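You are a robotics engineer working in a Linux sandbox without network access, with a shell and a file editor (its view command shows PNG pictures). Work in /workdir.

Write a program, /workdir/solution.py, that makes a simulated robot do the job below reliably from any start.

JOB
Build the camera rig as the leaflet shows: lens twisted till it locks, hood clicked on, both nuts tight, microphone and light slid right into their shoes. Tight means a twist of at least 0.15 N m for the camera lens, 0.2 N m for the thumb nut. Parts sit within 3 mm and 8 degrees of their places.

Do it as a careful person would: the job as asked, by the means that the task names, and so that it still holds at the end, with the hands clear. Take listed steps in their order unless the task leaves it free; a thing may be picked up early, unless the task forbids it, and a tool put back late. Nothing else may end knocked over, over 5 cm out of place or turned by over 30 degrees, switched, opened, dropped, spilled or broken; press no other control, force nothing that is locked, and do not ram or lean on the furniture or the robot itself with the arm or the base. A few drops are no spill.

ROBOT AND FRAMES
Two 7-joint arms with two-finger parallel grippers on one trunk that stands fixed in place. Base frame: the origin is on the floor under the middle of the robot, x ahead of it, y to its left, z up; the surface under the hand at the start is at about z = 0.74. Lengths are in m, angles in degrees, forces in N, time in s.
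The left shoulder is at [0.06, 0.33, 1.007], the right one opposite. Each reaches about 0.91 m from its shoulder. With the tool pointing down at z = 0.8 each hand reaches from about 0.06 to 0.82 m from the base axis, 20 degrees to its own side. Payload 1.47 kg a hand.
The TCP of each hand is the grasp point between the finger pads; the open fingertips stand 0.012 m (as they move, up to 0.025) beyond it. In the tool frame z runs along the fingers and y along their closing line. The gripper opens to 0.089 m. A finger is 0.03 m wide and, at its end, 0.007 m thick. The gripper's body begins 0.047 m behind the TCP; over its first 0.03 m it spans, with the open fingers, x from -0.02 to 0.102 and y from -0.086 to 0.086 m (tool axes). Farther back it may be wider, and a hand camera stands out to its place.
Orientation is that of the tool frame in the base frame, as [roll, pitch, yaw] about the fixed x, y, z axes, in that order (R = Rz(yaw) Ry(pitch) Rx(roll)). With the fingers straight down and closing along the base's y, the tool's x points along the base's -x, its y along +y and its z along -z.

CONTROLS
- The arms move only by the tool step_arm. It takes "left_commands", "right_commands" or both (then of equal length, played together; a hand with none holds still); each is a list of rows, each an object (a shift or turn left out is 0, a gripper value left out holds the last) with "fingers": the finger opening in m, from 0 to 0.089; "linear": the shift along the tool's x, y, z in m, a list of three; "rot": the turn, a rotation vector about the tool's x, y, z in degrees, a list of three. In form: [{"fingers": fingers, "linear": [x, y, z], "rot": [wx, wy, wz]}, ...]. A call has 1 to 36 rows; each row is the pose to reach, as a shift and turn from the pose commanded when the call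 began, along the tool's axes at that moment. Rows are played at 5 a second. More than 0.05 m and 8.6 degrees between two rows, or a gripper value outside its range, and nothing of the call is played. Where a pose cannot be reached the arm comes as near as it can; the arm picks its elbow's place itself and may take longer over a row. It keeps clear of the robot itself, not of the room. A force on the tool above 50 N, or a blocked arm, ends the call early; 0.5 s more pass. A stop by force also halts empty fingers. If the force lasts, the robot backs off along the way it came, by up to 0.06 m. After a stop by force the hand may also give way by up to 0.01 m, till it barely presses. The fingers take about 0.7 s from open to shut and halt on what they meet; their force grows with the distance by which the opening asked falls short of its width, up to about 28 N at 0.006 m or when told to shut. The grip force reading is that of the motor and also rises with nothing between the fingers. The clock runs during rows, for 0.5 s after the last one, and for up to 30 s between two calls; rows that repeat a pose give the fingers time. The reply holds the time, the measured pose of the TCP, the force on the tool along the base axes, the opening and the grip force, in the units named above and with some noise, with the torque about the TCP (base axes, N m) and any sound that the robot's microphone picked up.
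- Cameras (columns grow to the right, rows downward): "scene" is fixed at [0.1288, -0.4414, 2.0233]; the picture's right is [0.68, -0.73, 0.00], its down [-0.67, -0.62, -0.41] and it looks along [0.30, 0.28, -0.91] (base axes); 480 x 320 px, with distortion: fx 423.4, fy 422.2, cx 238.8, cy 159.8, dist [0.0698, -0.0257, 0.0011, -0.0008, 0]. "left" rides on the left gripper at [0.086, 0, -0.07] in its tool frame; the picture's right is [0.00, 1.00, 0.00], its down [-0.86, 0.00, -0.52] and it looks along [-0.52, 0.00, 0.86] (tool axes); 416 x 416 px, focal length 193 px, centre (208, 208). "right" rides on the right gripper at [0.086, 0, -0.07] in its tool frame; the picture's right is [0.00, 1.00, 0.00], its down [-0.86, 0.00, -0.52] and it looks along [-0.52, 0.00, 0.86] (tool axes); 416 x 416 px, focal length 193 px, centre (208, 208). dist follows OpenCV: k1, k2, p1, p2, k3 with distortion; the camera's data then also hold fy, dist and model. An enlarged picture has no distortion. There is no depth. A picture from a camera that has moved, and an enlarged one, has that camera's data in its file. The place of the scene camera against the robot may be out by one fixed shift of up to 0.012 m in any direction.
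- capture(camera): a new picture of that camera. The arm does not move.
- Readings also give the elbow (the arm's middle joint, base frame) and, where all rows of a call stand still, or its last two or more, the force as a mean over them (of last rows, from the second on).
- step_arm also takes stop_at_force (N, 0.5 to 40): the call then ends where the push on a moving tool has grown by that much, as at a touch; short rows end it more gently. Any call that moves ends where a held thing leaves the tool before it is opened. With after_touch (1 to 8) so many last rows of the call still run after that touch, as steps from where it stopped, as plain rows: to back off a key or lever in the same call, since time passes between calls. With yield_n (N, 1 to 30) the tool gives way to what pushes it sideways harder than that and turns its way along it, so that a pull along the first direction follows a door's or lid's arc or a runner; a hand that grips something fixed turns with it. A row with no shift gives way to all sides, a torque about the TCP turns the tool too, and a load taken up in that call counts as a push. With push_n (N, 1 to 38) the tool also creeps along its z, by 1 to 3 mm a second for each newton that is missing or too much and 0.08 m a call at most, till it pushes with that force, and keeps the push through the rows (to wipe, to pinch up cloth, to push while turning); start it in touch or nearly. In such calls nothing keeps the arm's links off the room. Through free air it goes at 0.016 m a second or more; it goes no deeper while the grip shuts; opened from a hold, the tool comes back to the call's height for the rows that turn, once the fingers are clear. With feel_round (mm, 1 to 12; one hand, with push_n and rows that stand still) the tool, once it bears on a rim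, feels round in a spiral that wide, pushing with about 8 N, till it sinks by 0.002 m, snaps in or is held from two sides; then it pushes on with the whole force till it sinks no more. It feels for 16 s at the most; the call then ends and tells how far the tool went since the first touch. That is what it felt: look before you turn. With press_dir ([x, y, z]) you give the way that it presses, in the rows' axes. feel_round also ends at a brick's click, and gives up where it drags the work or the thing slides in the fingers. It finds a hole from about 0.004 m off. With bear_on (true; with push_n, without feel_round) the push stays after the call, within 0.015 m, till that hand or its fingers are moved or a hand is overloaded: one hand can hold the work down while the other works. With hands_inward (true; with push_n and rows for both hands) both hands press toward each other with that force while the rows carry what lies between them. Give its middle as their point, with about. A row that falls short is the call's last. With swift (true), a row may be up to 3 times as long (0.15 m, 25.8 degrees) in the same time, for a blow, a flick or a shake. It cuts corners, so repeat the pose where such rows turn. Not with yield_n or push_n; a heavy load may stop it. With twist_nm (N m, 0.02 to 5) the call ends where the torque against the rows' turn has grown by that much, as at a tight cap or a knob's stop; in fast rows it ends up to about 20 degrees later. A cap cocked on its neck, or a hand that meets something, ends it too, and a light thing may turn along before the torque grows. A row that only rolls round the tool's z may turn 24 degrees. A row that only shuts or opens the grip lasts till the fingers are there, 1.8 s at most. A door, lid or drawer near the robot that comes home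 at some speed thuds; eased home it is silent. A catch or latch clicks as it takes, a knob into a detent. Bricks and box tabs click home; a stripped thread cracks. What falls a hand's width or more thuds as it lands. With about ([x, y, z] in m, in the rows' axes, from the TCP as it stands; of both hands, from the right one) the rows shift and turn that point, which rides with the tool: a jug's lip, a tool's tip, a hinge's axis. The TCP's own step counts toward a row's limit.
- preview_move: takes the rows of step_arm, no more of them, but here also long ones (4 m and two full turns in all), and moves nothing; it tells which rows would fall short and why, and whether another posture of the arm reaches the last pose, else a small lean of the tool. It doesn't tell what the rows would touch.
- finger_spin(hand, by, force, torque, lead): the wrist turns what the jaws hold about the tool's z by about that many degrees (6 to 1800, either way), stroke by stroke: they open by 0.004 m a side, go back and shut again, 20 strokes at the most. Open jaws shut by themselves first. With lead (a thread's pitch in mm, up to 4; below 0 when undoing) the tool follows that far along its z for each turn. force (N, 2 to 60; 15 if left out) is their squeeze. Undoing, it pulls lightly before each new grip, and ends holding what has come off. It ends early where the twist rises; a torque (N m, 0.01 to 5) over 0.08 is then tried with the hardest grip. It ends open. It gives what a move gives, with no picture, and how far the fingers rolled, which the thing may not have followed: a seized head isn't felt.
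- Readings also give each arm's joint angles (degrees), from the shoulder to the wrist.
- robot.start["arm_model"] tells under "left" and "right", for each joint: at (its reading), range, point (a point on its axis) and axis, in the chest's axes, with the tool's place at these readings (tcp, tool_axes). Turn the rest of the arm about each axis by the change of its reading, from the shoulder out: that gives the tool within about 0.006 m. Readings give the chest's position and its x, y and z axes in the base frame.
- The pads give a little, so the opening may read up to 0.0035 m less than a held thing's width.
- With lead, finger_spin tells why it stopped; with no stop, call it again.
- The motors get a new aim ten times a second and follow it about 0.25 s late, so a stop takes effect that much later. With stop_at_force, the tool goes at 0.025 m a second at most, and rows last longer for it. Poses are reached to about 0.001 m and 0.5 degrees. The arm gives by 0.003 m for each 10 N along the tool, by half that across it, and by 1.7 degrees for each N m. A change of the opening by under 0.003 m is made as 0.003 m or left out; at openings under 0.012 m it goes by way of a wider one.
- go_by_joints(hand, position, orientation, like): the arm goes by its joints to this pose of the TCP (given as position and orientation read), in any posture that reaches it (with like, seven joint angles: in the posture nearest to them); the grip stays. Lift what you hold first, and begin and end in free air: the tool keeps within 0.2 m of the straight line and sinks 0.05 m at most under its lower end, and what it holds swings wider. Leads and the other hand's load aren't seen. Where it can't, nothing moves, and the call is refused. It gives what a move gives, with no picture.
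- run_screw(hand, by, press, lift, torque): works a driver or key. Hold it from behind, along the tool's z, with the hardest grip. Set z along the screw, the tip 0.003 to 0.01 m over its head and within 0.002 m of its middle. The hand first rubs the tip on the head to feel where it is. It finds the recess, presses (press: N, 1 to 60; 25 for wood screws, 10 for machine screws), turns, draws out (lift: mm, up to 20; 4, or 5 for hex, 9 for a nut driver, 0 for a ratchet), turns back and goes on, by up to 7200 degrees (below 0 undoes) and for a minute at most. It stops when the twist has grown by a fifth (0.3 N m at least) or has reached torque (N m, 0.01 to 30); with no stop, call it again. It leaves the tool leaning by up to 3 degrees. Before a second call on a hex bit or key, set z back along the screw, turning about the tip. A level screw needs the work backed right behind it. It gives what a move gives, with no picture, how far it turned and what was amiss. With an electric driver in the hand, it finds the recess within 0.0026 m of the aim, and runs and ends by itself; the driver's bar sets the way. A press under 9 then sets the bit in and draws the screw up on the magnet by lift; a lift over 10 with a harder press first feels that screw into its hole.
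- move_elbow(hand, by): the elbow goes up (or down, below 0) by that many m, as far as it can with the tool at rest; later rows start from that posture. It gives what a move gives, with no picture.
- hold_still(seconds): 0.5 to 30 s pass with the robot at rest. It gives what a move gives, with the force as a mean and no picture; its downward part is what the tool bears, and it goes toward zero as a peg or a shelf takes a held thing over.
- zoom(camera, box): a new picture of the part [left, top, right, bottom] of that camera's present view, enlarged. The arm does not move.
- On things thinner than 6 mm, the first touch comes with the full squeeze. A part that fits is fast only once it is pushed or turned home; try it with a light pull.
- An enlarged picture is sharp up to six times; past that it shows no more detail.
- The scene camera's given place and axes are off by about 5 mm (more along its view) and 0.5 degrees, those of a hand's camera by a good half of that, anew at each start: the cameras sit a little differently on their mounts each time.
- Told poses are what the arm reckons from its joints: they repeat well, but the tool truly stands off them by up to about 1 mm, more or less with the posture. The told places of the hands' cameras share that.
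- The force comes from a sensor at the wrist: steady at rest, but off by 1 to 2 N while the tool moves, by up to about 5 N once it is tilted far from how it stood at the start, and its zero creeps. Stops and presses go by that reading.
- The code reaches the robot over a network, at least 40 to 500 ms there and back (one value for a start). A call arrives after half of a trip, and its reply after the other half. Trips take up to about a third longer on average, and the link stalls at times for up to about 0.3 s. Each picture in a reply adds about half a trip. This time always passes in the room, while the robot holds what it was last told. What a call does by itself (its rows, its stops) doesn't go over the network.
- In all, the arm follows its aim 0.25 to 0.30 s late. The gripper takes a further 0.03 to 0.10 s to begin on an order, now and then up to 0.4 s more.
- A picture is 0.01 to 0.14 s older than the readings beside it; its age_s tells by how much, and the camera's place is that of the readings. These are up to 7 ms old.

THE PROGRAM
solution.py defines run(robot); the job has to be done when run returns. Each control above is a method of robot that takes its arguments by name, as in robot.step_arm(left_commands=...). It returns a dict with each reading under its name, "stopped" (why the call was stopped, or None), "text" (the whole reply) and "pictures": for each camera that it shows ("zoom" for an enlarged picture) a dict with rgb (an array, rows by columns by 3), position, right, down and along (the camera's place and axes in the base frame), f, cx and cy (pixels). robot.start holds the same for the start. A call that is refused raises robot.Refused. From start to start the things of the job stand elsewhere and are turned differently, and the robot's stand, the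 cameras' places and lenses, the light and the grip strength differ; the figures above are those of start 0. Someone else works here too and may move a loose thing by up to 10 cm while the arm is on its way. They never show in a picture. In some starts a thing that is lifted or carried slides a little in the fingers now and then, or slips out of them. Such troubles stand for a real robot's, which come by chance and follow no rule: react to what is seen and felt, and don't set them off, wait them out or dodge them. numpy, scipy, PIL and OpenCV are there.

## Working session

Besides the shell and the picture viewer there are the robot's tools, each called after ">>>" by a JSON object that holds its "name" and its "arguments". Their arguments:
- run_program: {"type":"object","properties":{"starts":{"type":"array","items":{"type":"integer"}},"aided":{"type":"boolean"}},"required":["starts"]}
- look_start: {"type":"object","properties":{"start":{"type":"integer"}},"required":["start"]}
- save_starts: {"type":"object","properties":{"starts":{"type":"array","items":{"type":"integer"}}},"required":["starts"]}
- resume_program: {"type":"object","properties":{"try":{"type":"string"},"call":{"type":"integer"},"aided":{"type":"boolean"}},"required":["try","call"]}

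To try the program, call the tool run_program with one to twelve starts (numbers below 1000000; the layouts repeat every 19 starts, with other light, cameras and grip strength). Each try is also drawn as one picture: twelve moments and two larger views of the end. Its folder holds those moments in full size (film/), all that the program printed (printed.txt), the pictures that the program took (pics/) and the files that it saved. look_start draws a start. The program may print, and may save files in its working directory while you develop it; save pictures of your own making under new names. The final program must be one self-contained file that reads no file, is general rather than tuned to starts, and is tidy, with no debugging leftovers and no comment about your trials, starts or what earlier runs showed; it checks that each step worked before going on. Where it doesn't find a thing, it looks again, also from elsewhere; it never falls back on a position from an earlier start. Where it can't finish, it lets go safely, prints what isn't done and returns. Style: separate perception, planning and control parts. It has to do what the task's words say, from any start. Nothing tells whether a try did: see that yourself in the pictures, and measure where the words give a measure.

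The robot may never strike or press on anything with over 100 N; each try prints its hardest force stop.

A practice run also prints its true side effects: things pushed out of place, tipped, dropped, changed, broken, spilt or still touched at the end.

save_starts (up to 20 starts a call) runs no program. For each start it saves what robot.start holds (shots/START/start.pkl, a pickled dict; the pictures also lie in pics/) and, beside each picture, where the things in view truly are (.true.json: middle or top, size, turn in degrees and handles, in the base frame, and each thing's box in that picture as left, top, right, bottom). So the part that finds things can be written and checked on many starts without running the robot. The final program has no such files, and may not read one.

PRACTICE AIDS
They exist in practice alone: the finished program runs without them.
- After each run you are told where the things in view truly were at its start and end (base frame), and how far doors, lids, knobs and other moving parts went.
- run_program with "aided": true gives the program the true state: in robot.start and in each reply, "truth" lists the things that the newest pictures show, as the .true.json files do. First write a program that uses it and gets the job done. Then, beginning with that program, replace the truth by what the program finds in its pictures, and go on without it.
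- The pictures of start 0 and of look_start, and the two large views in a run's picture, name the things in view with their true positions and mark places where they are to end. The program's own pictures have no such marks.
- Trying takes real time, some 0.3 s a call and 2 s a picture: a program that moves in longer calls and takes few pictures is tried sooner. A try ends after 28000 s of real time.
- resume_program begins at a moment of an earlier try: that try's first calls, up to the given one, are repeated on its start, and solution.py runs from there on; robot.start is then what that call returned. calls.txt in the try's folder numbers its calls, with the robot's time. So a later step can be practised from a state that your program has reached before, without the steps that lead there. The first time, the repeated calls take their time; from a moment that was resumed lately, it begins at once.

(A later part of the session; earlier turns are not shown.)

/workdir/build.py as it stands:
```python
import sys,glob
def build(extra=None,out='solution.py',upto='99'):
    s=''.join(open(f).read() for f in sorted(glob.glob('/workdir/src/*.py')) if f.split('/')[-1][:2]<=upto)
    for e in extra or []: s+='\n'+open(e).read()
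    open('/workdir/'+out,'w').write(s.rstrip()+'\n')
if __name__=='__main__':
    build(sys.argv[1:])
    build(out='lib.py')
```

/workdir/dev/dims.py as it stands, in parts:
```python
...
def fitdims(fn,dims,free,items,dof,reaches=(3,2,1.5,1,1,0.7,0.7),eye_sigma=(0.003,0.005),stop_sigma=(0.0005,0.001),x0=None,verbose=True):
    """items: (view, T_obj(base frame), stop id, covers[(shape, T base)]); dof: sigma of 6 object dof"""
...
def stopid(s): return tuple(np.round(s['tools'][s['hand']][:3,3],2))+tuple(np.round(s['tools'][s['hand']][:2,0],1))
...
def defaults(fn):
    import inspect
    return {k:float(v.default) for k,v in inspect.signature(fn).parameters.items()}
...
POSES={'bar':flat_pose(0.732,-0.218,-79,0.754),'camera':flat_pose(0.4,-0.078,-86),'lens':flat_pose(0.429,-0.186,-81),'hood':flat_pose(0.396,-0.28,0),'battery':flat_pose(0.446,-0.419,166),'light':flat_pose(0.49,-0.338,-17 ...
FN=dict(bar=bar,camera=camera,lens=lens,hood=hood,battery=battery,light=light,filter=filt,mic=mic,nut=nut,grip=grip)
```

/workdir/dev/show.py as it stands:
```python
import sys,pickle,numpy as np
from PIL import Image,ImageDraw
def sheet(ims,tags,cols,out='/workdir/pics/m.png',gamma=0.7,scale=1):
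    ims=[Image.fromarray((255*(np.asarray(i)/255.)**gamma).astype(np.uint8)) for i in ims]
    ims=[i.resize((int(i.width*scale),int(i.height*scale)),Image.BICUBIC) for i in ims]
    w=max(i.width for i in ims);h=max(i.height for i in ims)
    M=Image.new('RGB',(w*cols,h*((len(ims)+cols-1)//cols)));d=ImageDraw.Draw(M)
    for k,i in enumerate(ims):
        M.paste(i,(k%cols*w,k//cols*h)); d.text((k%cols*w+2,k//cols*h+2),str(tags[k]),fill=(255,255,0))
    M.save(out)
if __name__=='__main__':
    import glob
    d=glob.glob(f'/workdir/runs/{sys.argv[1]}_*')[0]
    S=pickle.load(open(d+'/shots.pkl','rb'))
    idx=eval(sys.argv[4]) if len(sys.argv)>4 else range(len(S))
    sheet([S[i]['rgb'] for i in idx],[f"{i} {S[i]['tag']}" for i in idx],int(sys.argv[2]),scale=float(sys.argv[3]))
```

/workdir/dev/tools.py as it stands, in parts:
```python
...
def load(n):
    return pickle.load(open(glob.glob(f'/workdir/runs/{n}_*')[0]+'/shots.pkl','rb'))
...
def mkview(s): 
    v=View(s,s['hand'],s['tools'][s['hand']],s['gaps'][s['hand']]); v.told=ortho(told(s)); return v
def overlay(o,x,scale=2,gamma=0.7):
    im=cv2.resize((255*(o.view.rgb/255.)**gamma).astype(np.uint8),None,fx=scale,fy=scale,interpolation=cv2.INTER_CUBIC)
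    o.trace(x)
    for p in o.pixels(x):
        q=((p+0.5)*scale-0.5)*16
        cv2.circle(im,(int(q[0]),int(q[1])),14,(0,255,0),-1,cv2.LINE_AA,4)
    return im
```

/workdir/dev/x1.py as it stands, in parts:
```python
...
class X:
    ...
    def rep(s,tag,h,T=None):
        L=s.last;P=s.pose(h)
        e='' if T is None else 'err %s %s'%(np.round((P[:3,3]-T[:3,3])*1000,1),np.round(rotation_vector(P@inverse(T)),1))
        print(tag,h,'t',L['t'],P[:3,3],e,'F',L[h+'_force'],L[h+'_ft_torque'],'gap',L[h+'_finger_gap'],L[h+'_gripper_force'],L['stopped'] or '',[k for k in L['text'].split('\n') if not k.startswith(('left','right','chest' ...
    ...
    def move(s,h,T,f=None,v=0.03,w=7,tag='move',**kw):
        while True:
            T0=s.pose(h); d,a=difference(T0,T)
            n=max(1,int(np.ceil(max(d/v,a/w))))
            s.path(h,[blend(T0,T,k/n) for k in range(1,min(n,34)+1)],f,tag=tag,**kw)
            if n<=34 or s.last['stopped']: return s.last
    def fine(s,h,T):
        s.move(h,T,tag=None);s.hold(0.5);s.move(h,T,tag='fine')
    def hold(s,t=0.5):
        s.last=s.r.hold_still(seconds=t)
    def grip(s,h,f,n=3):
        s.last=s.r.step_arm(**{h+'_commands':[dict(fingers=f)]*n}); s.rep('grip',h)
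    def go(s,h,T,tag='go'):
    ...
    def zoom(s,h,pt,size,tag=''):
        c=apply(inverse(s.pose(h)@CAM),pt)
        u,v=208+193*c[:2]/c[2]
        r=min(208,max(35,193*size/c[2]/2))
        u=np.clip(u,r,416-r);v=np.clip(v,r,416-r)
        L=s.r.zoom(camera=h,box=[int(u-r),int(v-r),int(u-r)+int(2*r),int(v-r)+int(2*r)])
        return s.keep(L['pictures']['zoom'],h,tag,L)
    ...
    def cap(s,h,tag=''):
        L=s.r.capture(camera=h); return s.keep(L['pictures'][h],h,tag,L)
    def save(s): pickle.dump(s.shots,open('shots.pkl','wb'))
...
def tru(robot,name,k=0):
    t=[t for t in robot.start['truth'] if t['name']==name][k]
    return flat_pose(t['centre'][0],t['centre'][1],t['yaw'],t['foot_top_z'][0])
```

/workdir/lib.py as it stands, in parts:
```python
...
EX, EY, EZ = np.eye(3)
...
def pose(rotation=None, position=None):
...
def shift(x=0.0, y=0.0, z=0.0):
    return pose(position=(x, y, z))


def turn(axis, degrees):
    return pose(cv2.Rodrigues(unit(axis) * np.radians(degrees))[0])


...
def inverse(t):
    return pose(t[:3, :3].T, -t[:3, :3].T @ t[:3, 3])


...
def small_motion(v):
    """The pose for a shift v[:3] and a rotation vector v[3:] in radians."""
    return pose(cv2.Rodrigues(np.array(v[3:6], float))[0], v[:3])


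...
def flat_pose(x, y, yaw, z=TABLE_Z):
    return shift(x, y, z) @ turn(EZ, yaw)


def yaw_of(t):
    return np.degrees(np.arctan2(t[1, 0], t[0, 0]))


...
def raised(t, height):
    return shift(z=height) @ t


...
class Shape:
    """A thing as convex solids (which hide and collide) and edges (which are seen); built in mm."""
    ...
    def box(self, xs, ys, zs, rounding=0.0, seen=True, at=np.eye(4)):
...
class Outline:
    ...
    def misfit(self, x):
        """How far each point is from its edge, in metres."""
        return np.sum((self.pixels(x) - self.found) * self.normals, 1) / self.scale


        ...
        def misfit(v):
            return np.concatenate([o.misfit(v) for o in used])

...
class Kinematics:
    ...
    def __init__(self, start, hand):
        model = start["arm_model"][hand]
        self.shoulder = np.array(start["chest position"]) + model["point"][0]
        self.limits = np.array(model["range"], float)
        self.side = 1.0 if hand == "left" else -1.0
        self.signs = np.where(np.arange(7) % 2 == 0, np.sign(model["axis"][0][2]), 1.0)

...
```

View /workdir/pics/m.png

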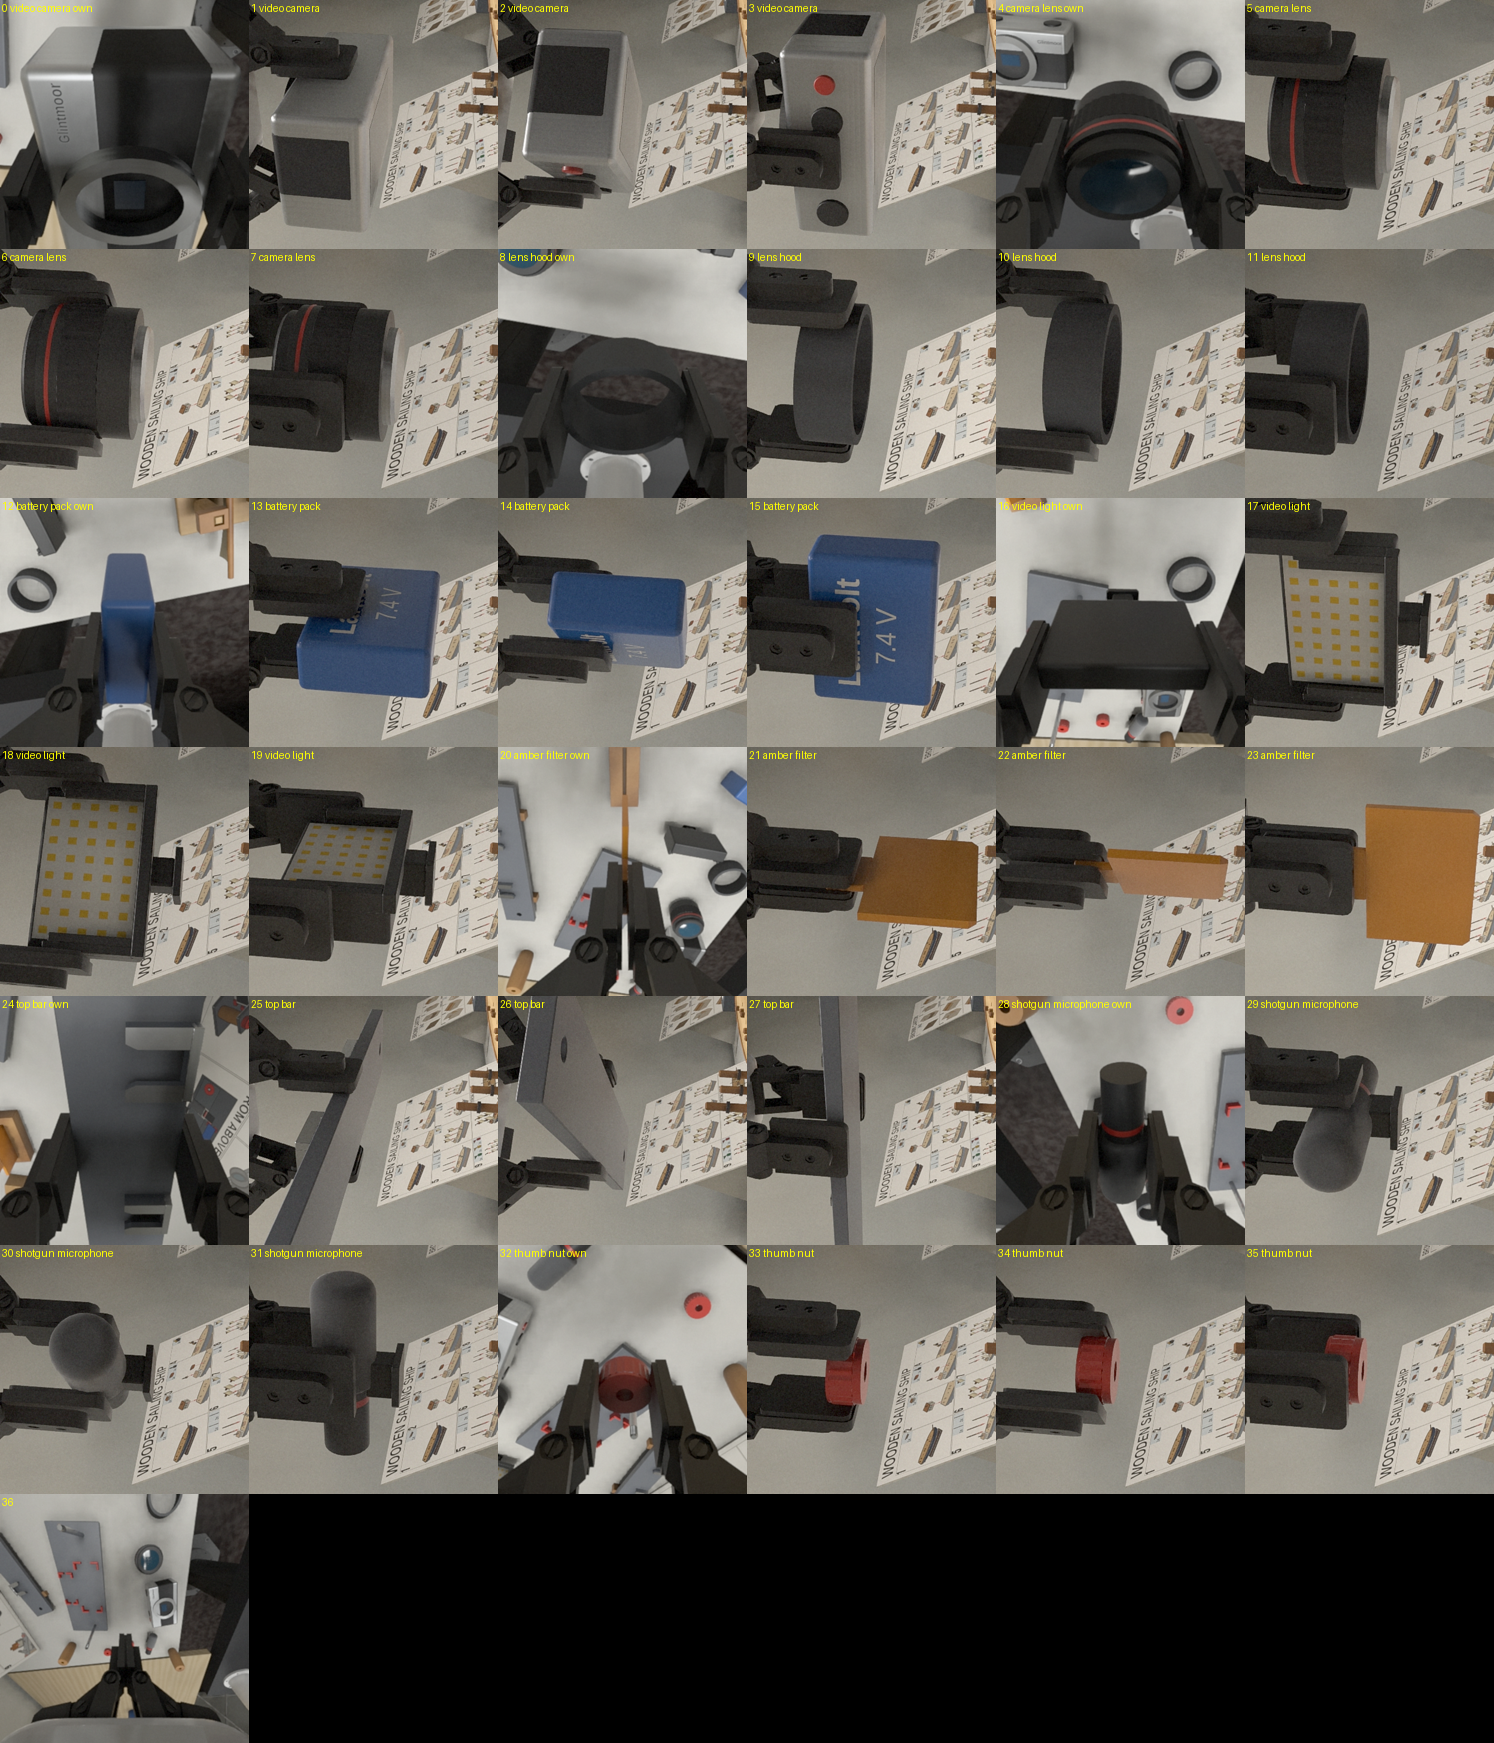

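```bash
cd /workdir; cat > /tmp/f2.py <<'E'
exec(open('/workdir/dev/dims.py').read())
S=load('008')
DOWN=pose(np.diag([-1.,1,-1]))
def tip(g): return 0.012+np.sqrt(0.055**2-(0.035465-(0.0888-g)/2)**2)-0.042039
def fingers(g):
    s=Shape();t=tip(g)*1000;g=g*500
    for k in(-1,1):
        s.box((-16,16),(k*g,k*(g+6.5)),(t-42,t),seen=False).box((-8,8),(k*(g+6),k*(g+13)),(t-45,t-9),seen=False)
    return s
cfg={'light':('video light',90,0.07,0.035,dict(y0=-4.7,y1=11.1,z0=13.25,ry=-12.2,rt=51.5,lt=49.5,ly=-9.3,fy=-0.7,fh=3),['fy','fw','fd','fh','fc','nw','nd','z0','sill','ry']),
'mic':('shotgun microphone',90,0.026,0.016,dict(az=23.24,y1=7.35,fy=3.5,fh=3),['fy','fw','fd','fh','fc','nw','nd','az']),
'lens':('camera lens',90,0.054,0.018,dict(r1=27,r2=27.4,z5=41,r3=23.2,h=47.3,z0=4.7),['r0','z0','z5','h','r3']),
'filter':('amber filter',0,0.003,0.048,dict(),['w','h','c','t']),
'bar':('top bar',0,0.05,-0.004,dict(h=9,rr=0.7,s1=-48,s2=48,ow=14.6,iw=6.8,y0=-1,y1=20.4,y2=24.3,H=15.8,under=13),['h','d'])}
ims=[];tags=[]
for n,(name,cy,w,th,D0,free) in cfg.items():
    best=None
    for f in (0,180):
        G=shift(0,0,th+tip(w))@turn(EZ,cy+f)@DOWN
        items=[(mkview(s),s['tools']['right']@inverse(G),0,[(fingers(s['gaps']['right']),s['tools']['right'])]) for s in S if s['tag']==name]
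        fn=FN[n];D={**defaults(fn),**D0}
        d,x,O=fitdims(fn,D,free,items,[1e-3,1e-3,1e-3,0.02,0.02,0.02],reaches=(5,4,4,3,3,2,2,1.5,1,1,.7,.7))
        sup=np.mean(np.concatenate([o.strength*(np.abs(o.misfit(x))<4e-4) for o in O]))
        if best is None or sup>best[0]: best=(sup,[overlay(o,x,1.2,0.5) for o in O])
    ims+=best[1];tags+=[n]*3
sheet(ims[:9],tags,3,gamma=1)
E
python3 /tmp/f2.py
```

```text
light support 0.77 med 0.168 mm eye [ -1.11  -0.33 -12.93  -1.02   2.26  -0.06] obj [ -0.15   0.39   0.04 -31.81   5.98 -16.08] stops rms [0. 0. 0. 0. 0. 0.]
   fy=-0.71(0.34), fw=10.19(0.28), fd=10.37(0.41), fh=0.12(0.11), fc=-0.03(0.40), nw=6.11(0.16), nd=7.67(0.24), z0=13.33(0.11), sill=14.23(0.22), ry=-13.26(0.43)
light support 0.87 med 0.135 mm eye [-0.27 -0.16 -3.89 -0.55  1.98 -1.64] obj [ 0.26  1.26  0.02  9.89 -6.38 -5.13] stops rms [0. 0. 0. 0. 0. 0.]
   fy=-1.02(0.29), fw=9.91(0.32), fd=9.67(0.46), fh=-0.01(0.10), fc=1.11(0.51), nw=6.00(0.18), nd=7.25(0.24), z0=11.98(0.09), sill=17.14(0.11), ry=-12.39(0.14)
mic support 0.64 med 0.139 mm eye [-0.13 -0.43 -0.98  0.54 -0.91 -0.35] obj [-0.57 -1.15 -0.01 -0.19  5.89  2.04] stops rms [0. 0. 0. 0. 0. 0.]
   fy=-1.89(0.38), fw=9.29(0.31), fd=9.56(0.39), fh=0.02(0.11), fc=-0.71(0.48), nw=5.85(0.17), nd=7.45(0.22), az=26.51(0.19)
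mic support 0.95 med 0.077 mm eye [-0.42 -0.4  -2.5   0.73 -0.07  1.23] obj [ 0.62  0.02 -0.02  1.63  0.99  4.89] stops rms [0. 0. 0. 0. 0. 0.]
   fy=3.15(0.32), fw=9.92(0.31), fd=9.44(0.45), fh=2.96(0.14), fc=0.63(0.64), nw=5.97(0.17), nd=7.29(0.25), az=23.53(0.13)
lens support 0.74 med 0.128 mm eye [ 1.24  0.55 -3.31 -0.14 -3.16 -0.46] obj [  0.31   0.63   0.19 -10.92  -2.53   0.  ] stops rms [0. 0. 0. 0. 0. 0.]
   r0=27.11(0.32), z0=4.44(0.09), z5=44.52(0.14), h=46.85(0.23), r3=22.96(0.53)
lens support 0.74 med 0.128 mm eye [ 1.25  0.57 -3.28 -0.16 -3.26 -0.54] obj [-0.3  -0.69  0.2  11.35  2.7   0.  ] stops rms [0. 0. 0. 0. 0. 0.]
   r0=27.19(0.32), z0=4.45(0.09), z5=44.51(0.14), h=46.78(0.21), r3=23.16(0.46)
filt support 0.92 med 0.035 mm eye [ 0.14  0.25 -0.13 -0.08 -0.41  0.97] obj [-0.05 -0.32  0.03  3.01 -7.15 -0.74] stops rms [0. 0. 0. 0. 0. 0.]
   w=30.68(0.30), h=43.61(0.42), c=2.85(0.34), t=1.66(0.07)
filt support 0.92 med 0.035 mm eye [ 0.14  0.25 -0.13 -0.08 -0.41  0.97] obj [ 0.05  0.32  0.03 -3.01  7.15 -0.74] stops rms [0. 0. 0. 0. 0. 0.]
   w=30.68(0.30), h=43.61(0.42), c=2.85(0.34), t=1.66(0.07)
bar support 0.89 med 0.049 mm eye [-1.03 -0.14 -1.64  0.17 -0.03  0.72] obj [-0.07 -0.19 -0.09 -3.16 -2.83  0.39] stops rms [0. 0. 0. 0. 0. 0.]
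   h=8.80(0.18), d=24.88(0.22)
bar support 0.69 med 0.059 mm eye [-1.04 -0.61 -1.14  0.4  -0.01 -0.04] obj [ 0.14 -0.26 -0.1   2.52  2.75 -0.27] stops rms [0. 0. 0. 0. 0. 0.]
   h=8.84(0.21), d=24.76(0.20)
```

View /workdir/pics/m.png

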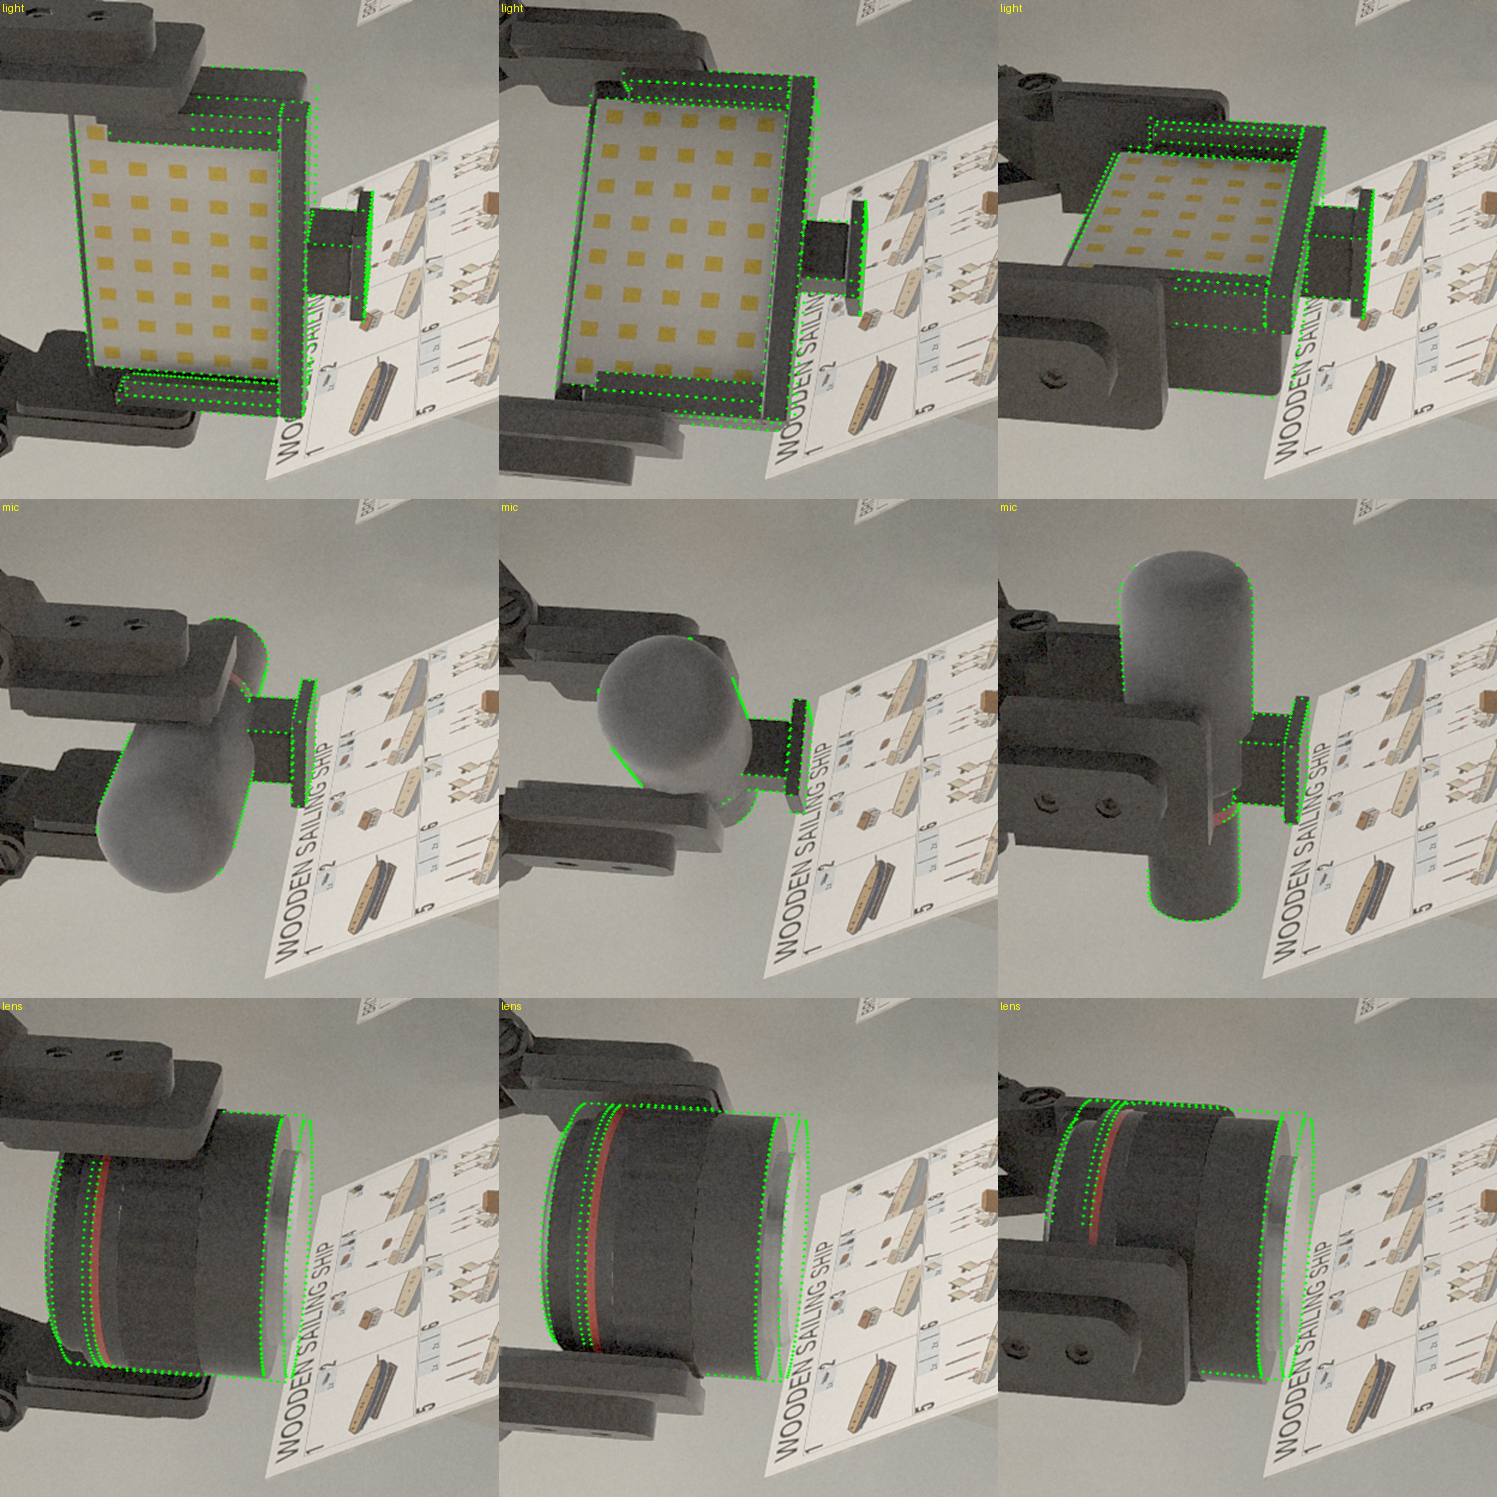

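```bash
cd /workdir; cat > /tmp/f3.py <<'E'
exec(open('/workdir/dev/dims.py').read())
eye=pickle.load(open('/workdir/dev/eye0.pkl','rb'))
S=load('009')
D=dict(defaults(base),z0=1,top=13,rr=2.6,yc=-17.5,yb=32.5,t=4,h=8.75,c=1.4,cv=3.2,py=-17.5,pr=3.8,pc=.8,pcv=1.6)
T=flat_pose(0.572,-0.14,-99)
items=[(mkview(s),T,stopid(s),[]) for s in S if s['tag']=='base']
d,x,O=fitdims(base,D,['top','h','ptop','pr','cx','cy','c'],items,[1e-3,1e-3,1e-4,1e-3,1e-3,0.02],x0=eye,eye_sigma=(1e-4,2e-4),stop_sigma=(2e-4,5e-4))
B=T@small_motion(x[6:12]);print(B[:3,3].round(5),yaw_of(B))
D=dict(defaults(bar),h=9,rr=0.7,s1=-48,s2=48,ow=14.6,iw=6.8,y0=-1,y1=20.4,y2=24.3,H=15.8,under=13)
T=POSES['bar']
items=[(mkview(s),T,stopid(s),[]) for s in S if s['tag']=='bar']
d,x,O=fitdims(bar,D,['h','H','under','iw','ow','y0','y1','y2','cx','cy'],items,[1e-3,1e-3,1e-4,1e-3,1e-3,0.02],x0=eye,eye_sigma=(1e-4,2e-4),stop_sigma=(2e-4,5e-4))
B=T@small_motion(x[6:12]);print(B[:3,3].round(5),yaw_of(B))
o=sorted(O,key=lambda o:-o.view.f)[:6]
S8=load('008')
sheet([overlay(k,x,1.2,1) for k in o]+[cv2.resize(S8[i]['rgb'],None,fx=1.2,fy=1.2) for i in (6,24,1)],['']*9,3,gamma=0.8)
import pickle
st=pickle.load(open('/workdir/shots/0/start.pkl','rb'))
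open('/workdir/dev/start0.py','w').write('START0='+repr({k:st[k] for k in ('arm_model','chest position')})+'\n')
E
python3 /tmp/f3.py; wc dev/start0.py
```

```text
base support 0.90 med 0.099 mm eye [-1.92 -0.74  2.3   4.89  7.22 -5.76] obj [ 0.19 -0.26  0.03 -1.55 -0.11  6.06] stops rms [0.05 0.15 0.07 0.32 0.05 0.12]
   top=12.77(0.09), h=8.75(0.04), ptop=106.51(0.11), pr=3.80(0.02), cx=56.56(0.02), cy=22.54(0.02), c=1.33(0.03)
[ 0.5717 -0.1401  0.74  ] -98.65284953350847
bar support 0.81 med 0.077 mm eye [-2.   -0.67  2.17  4.79  7.15 -5.78] obj [-0.21  0.07 -0.14  0.14  0.5   5.9 ] stops rms [0.06 0.15 0.08 0.25 0.12 0.08]
   h=8.84(0.09), H=15.60(0.10), under=15.61(0.10), iw=6.81(0.03), ow=14.62(0.02), y0=-0.97(0.06), y1=20.44(0.05), y2=24.33(0.06), cx=2.05(0.16), cy=4.23(0.27)
[ 0.732  -0.2178  0.7539] -78.66220935513098
   1  186 1544 dev/start0.py
```

View /workdir/pics/m.png

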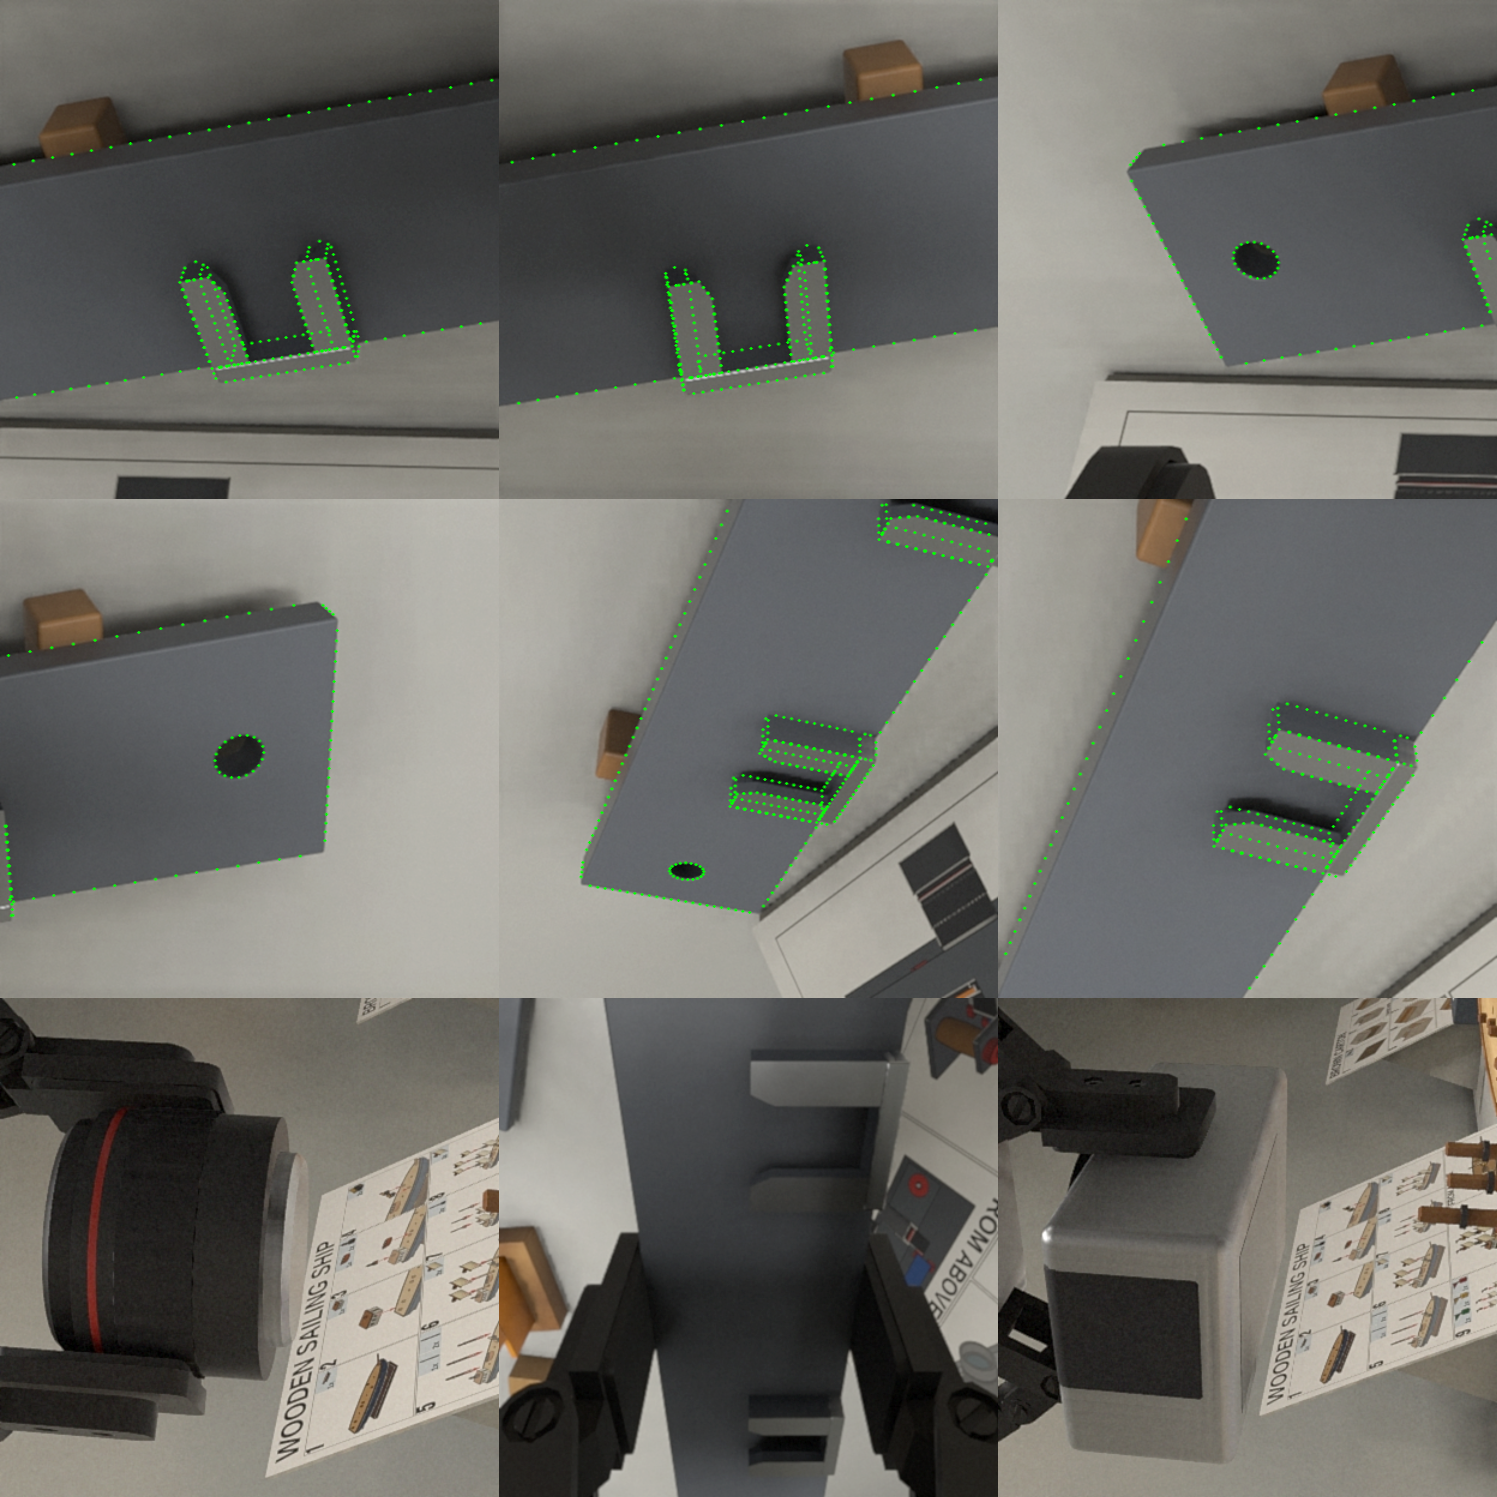

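```bash
cd /workdir; cat > dev/x2.py <<'E'
BASE0=flat_pose(0.5717,-0.1401,-98.65)
def look(x,h,pt,size,tag=''):
    x.zoom(h,pt,size,tag)
def truths(L,names):
    for t in L.get('truth') or []:
        if any(n in t['name'] for n in names): print('   truth',{k:v for k,v in t.items() if k not in('box',)})
def opened(x,h,g): x.last=x.r.step_arm(**{h+'_commands':[dict(fingers=g)]}); x.rep('open',h)
def pick(x,h,G,w,up=0.15,extra=0.02):
    back=G@shift(z=-0.06)
    x.go(h,raised(back,0.12),None); x.move(h,back,f=min(0.089,w+extra),tag=None); x.move(h,G,tag=None,v=0.015,stop_at_force=6)
    if x.last['stopped']: x.rep('STOP',h,G)
    x.grip(h,0.0,1); G=x.pose(h)
    x.move(h,raised(G,up),tag=None,v=0.02); return G
def flips(x,h,*Ts):
    c=[sum(x.K[h].best(T@turn(EZ,f))[1] for T in Ts) for f in (0,180)]
    print('flip costs',c); return turn(EZ,0 if c[0]<=c[1] else 180)
PARK={'left':shift(0.35,0.35,1.1)@turn(EZ,60)@DOWN,'right':shift(0.35,-0.4,1.1)@turn(EZ,-60)@DOWN}
E
cat > dev/e4.py <<'E'
def run(robot):
    x=X(robot);B=BASE0
    x.go('left',PARK['left'],None)
    # battery
    O=tru(robot,'battery pack'); g=shift(z=0.028+tip(0.022))@DOWN
    G=O@g; G=G@flips(x,'right',G)
    pick(x,'right',G,0.022)
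    P=B@shift(0,0.0325,0.013)@g; P=P@flips(x,'right',P)
    x.go('right',raised(P,0.15),None); x.fine('right',raised(P,0.02))
    x.move('right',raised(P,-0.003),v=0.004,stop_at_force=10,tag='down')
    x.hold(); x.rep('held','right')
    x.move('right',raised(P,0.004),v=0.004,stop_at_force=5,tag='pull')
    x.move('right',raised(P,-0.003),v=0.004,stop_at_force=4,tag='down')
    opened(x,'right',0.04); x.move('right',raised(P,0.15),tag=None)
    # camera
    C=tru(robot,'video camera')
    ga=shift(0.012,0,0.015+tip(0.068))@DOWN
    U=B@shift(0,-0.0175+0.022,0.013+0.034)@turn(EX,90)
    gb=shift(-0.039,0.017+tip(0.044),0.022)@turn(EX,-90)@DOWN
    best=None
    for fa,fb,yaw,tilt in itertools.product((0,180),(0,180),range(-180,180,15),(35,45,55)):
        H=shift(0.42,0.0,1.0)@turn(EZ,yaw)@turn(EX,tilt)
        a=ga@turn(EZ,fa);b=gb@turn(EZ,fb)
        c=x.K['right'].best(C@a)[1]+x.K['right'].best(H@a)[1]+x.K['left'].best(H@b)[1]+x.K['left'].best(U@b)[1]
        if abs(yaw)<=30 and(best is None or c<best[0]): best=(c,fa,fb,yaw,tilt,H,a,b)
    print(best[:5]); H,a,b=best[5:]
    pick(x,'right',C@a,0.068)
    x.go('right',H@a)
    x.go('left',H@b@shift(z=-0.12))
    x.move('left',H@b@shift(z=-0.05),f=0.066)
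    x.cap('left','before')
    x.move('left',H@b,v=0.01,stop_at_force=6)
    x.hold(); x.rep('r','right');x.rep('l','left')
    x.grip('left',0.0,1); x.rep('r','right')
    x.cap('left','both');x.cap('right','both');x.cap('scene') if 0 else None
    opened(x,'right',0.089)
    x.move('right',H@a@shift(z=-0.12),v=0.02); x.rep('l','left')
    x.cap('right','after');x.cap('left','after')
    x.go('right',PARK['right'],None)
    P=U@b
    x.go('left',raised(P,0.15)); x.fine('left',raised(P,0.02)); x.cap('left','above')
    x.move('left',raised(P,-0.004),v=0.004,stop_at_force=10,tag='down')
    x.hold(); x.rep('held','left')
    x.move('left',raised(P,0.004),v=0.004,stop_at_force=8,tag='pull')
    x.move('left',raised(P,-0.004),v=0.004,stop_at_force=4,tag='down')
    opened(x,'left',0.06); x.move('left',raised(P,0.15),tag=None)
    x.cap('left','end')
    x.save()
E
python3 build.py dev/start0.py dev/x1.py dev/x2.py dev/e4.py
```

```text
(no output)
```

>>> {"name": "run_program", "arguments": {"starts": [0], "aided": true}}

```text
start 0: the program ran to its end; ended at 84 s after 47 calls; force stops 0; side effects: none; picture: runs/010_start0/film.png
truly, at the start (base frame, m): rig base middle [0.572, -0.14, 0.793], turned -99.0 degrees; video camera middle [0.4, -0.078, 0.765], turned -86.0 degrees; battery pack middle [0.446, -0.419, 0.765], turned 166.0 degrees; top bar middle [0.732, -0.218, 0.762], turned -79.0 degrees; wooden grip middle [0.694, 0.041, 0.777], turned -29.0 degrees; wooden grip middle [0.355, 0.119, 0.777], turned -145.0 degrees; shotgun microphone middle [0.431, 0.054, 0.758], turned -16.0 degrees; video light middle [0.49, -0.338, 0.77], turned -176.0 degrees; amber filter middle [0.605, -0.397, 0.774], turned -74.0 degrees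; camera lens middle [0.429, -0.186, 0.764], turned -81.0 degrees; lens hood middle [0.396, -0.28, 0.751], turned -34.0 degrees; thumb nut middle [0.58, 0.087, 0.747], turned -43.0 degrees; thumb nut middle [0.497, 0.06, 0.747], turned 124.0 degrees; large sail middle [0.455, -0.508, 0.784], turned -90.0 degrees; filter block middle [0.604, -0.397, 0.749], turned -74.0 degrees; large sail middle [0.455, -0.563, 0.784], turned -90.0 degrees
truly, at the end (base frame, m): rig base middle [0.572, -0.14, 0.793], turned -99.0 degrees; video camera middle [0.552, -0.138, 0.792], turned -99.0 degrees; battery pack middle [0.604, -0.145, 0.778], turned -99.0 degrees; top bar middle [0.732, -0.218, 0.762], turned -79.0 degrees; wooden grip middle [0.694, 0.041, 0.777], turned -29.0 degrees; wooden grip middle [0.355, 0.119, 0.777], turned -145.0 degrees; shotgun microphone middle [0.431, 0.054, 0.758], turned -16.0 degrees; video light middle [0.49, -0.338, 0.77], turned -176.0 degrees; amber filter middle [0.605, -0.397, 0.774], turned -74.0 degrees; camera lens middle [0.429, -0.186, 0.764], turned -81.0 degrees; lens hood middle [0.396, -0.28, 0.751], turned -34.0 degrees; thumb nut middle [0.58, 0.087, 0.747], turned -43.0 degrees; thumb nut middle [0.497, 0.06, 0.747], turned 124.0 degrees; bar rest middle [0.732, -0.218, 0.747], turned -79.0 degrees; large sail middle [0.455, -0.508, 0.784], turned -90.0 degrees; large sail middle [0.455, -0.563, 0.784], turned -90.0 degrees
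06] gap 0.066 0.1  
move left t 54.6 [ 0.3835 -0.0157  1.0461] err [-0.2 -0.7  0.4] [-0.2 -0.2 -0.1] F [0.1, -0.3, 0.1] [0.04, 0.01, 0.03] gap 0.066 0.1  
r right t 55.8 [ 0.4442 -0.018   1.0194]  F [0.0, 0.6, -3.5] [-0.07, -0.05, 0.04] gap 0.066 28.1  
l left t 55.8 [ 0.3835 -0.0156  1.0463]  F [0.1, -0.3, 0.1] [0.04, 0.01, 0.01] gap 0.066 0.0  
grip left t 57.6 [ 0.3829 -0.0145  1.0457]  F [-1.8, 1.5, 0.0] [0.18, 0.05, -0.02] gap 0.0439 28.5  
r right t 57.6 [ 0.4446 -0.0185  1.0196]  F [1.5, -1.2, -2.8] [-0.19, -0.07, 0.18] gap 0.066 27.8  
open right t 59.5 [ 0.444  -0.0178  1.0197]  F [0.0, 0.6, 0.3] [-0.07, -0.01, 0.04] gap 0.0883 0.0  
move right t 61.8 [ 0.4939 -0.1036  1.0877] err [ 0.5 -0.4 -0.6] [ 0.1 -0.1  0.2] F [-0.3, 0.5, 0.8] [-0.13, -0.05, 0.0] gap 0.0883 0.1  
l left t 61.8 [ 0.3834 -0.0154  1.0444]  F [-0.2, -0.1, 0.1] [0.02, 0.14, 0.04] gap 0.0439 27.7  
go left t 70.7 [ 0.5601 -0.0988  0.977 ] err [-0.2  0.1 -0.4] [ 0.2 -0.   0. ] F [0.3, -0.1, -3.8] [0.17, 0.02, 0.0] gap 0.0439 28.1  
   dq [ 1.7 -0.1 -3.  -0.   1.8 -0.  -0.8] [ 37.  42.   7.  56.  -5.  83. 124.]
fine left t 74.9 [ 0.56   -0.0991  0.8476] err [-0.3 -0.2  0.2] [-0.1  0.1  0. ] F [-0.2, -0.2, -3.5] [0.18, -0.06, 0.0] gap 0.0439 27.3  
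down left t 77.3 [ 0.5611 -0.0993  0.8337] err [ 0.8 -0.4 10.3] [-0.6 -0.  -0. ] F [-0.2, -0.3, -1.7] [-0.06, 0.02, 0.01] gap 0.0439 28.0 stopped in row 7 (left hand): the force on the tool changed by as much as was asked; the commanded pose now lies on the row's line, as far along as the tool got ["stopped in row 7 (left hand): the force on the tool changed by as much as was asked; the commanded pose now lies on the row's line, as far along as the tool got"]
held left t 78.5 [ 0.5611 -0.0993  0.8337]  F [0.0, -0.1, -2.5] [0.0, 0.0, 0.02] gap 0.0439 27.5  
pull left t 79.6 [ 0.5611 -0.0991  0.8335] err [ 0.8 -0.2  2.1] [-0.6  0.1  0. ] F [0.4, -0.1, 2.2] [-0.39, 0.05, 0.04] gap 0.0439 27.7  
down left t 80.9 [ 0.5603 -0.0965  0.827 ] err [0.  2.4 3.6] [-0.1  0.1  0.1] F [0.7, 0.0, -3.3] [0.17, -0.1, -0.02] gap 0.0439 27.6 stopped in row 4 (left hand): the force on the tool changed by as much as was asked; the commanded pose now lies on the row's line, as far along as the tool got ["stopped in row 4 (left hand): the force on the tool changed by as much as was asked; the commanded pose now lies on the row's line, as far along as the tool got"]
open left t 82.0 [ 0.5608 -0.0977  0.8291]  F [0.1, 0.1, 0.1] [-0.02, 0.01, 0.01] gap 0.0596 0.0
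```

```bash
cd /workdir; cut -c1-260 runs/010_start0/printed.txt | head -24; python3 dev/show.py 010 4 0.9; cat runs/010_start0/calls.txt | tail -22
```

```text
flip costs [np.float64(0.0383538737812795), np.float64(0.7121562521635529)]
grip right t 11.7 [ 0.4463 -0.4188  0.7933]  F [-0.1, 0.3, 0.2] [-0.03, 0.01, 0.0] gap 0.0221 28.2  
flip costs [np.float64(0.018197972911124738), np.float64(0.018197972911124738)]
fine right t 20.6 [ 0.604  -0.1449  0.8253] err [ 0.2  0.1 -0.6] [-0.3  0.3  0.2] F [-0.3, 0.0, -1.5] [-0.01, -0.05, 0.0] gap 0.0221 28.2  
down right t 22.7 [ 0.604  -0.1444  0.806 ] err [0.2 0.6 3.1] [-0.  -0.   0.3] F [-1.5, 0.2, 3.1] [-0.12, 0.03, -0.01] gap 0.0221 27.3  
held right t 23.9 [ 0.604  -0.1444  0.806 ]  F [-1.6, 0.2, 3.0] [-0.12, 0.01, -0.03] gap 0.0221 28.4  
pull right t 25.0 [ 0.6031 -0.1453  0.8063] err [-0.7 -0.3 -3.6] [-0.  -0.  -0.3] F [-0.3, 0.0, -1.4] [-0.01, -0.09, 0.01] gap 0.0221 27.6  
down right t 26.3 [ 0.6042 -0.1446  0.8061] err [0.4 0.4 3.2] [-0.  -0.  -0.3] F [0.1, 0.0, 0.3] [-0.04, 0.04, 0.0] gap 0.0221 27.6 stopped in row 2 (right hand): the force on the tool changed by as much as was asked; the commanded pose now lies on the row's l
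open right t 27.4 [ 0.6043 -0.1446  0.8061]  F [0.0, 0.2, 0.6] [-0.04, -0.01, 0.0] gap 0.0405 0.0  
(np.float64(0.26103486782296415), 180, 0, 30, 55)
grip right t 41.6 [ 0.4007 -0.0903  0.7738]  F [-1.0, -0.8, 2.0] [-0.15, 0.2, 0.04] gap 0.066 27.8  
go right t 48.2 [ 0.4443 -0.0181  1.0192] err [ 0.  -0.  -0.3] [ 0.  -0.1 -0.3] F [0.0, 0.6, -3.6] [-0.05, -0.04, 0.03] gap 0.066 27.8  
   dq [ 2.8 -0.2 -3.1  0.2  0.5  0.1 -0.2] [  6.   9.  11. 110.  52.  83. -30.]
go left t 49.9 [0.349  0.0442 1.1436] err [-0.2 -0.4 -0.4] [ 0.3 -0.1  0.2] F [-0.8, -0.9, 0.3] [0.11, -0.07, 0.09] gap 0.0888 0.0  
   dq [ 0.   0.1  0.1 -0.1 -0.4  0.1  0.4] [  53.  -39.  -10.  135.    4.   50. -108.]
move left t 51.4 [0.3694 0.0096 1.087 ] err [ 0.1 -0.2  0.3] [ 0.1  0.  -0.1] F [-0.4, -0.6, 0.1] [0.09, -0.04, 0.06] gap 0.066 0.1  
move left t 54.6 [ 0.3835 -0.0157  1.0461] err [-0.2 -0.7  0.4] [-0.2 -0.2 -0.1] F [0.1, -0.3, 0.1] [0.04, 0.01, 0.03] gap 0.066 0.1  
r right t 55.8 [ 0.4442 -0.018   1.0194]  F [0.0, 0.6, -3.5] [-0.07, -0.05, 0.04] gap 0.066 28.1  
l left t 55.8 [ 0.3835 -0.0156  1.0463]  F [0.1, -0.3, 0.1] [0.04, 0.01, 0.01] gap 0.066 0.0  
grip left t 57.6 [ 0.3829 -0.0145  1.0457]  F [-1.8, 1.5, 0.0] [0.18, 0.05, -0.02] gap 0.0439 28.5  
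r right t 57.6 [ 0.4446 -0.0185  1.0196]  F [1.5, -1.2, -2.8] [-0.19, -0.07, 0.18] gap 0.066 27.8  
open right t 59.5 [ 0.444  -0.0178  1.0197]  F [0.0, 0.6, 0.3] [-0.07, -0.01, 0.04] gap 0.0883 0.0  
move right t 61.8 [ 0.4939 -0.1036  1.0877] err [ 0.5 -0.4 -0.6] [ 0.1 -0.1  0.2] F [-0.3, 0.5, 0.8] [-0.13, -0.05, 0.0] gap 0.0883 0.1  
l left t 61.8 [ 0.3834 -0.0154  1.0444]  F [-0.2, -0.1, 0.1] [0.02, 0.14, 0.04] gap 0.0439 27.7  
26 54.6 s step_arm
27 55.8 s hold_still
28 57.6 s step_arm
29 57.8 s capture
30 58.0 s capture
31 59.5 s step_arm
32 61.8 s step_arm
33 61.9 s capture
34 62.2 s capture
35 65.1 s go_by_joints
36 70.7 s go_by_joints
37 72.7 s step_arm
38 73.8 s hold_still
39 74.9 s step_arm
40 75.1 s capture
41 77.3 s step_arm
42 78.5 s hold_still
43 79.6 s step_arm
44 80.9 s step_arm
45 82.0 s step_arm
46 84.0 s step_arm
47 84.1 s capture
```

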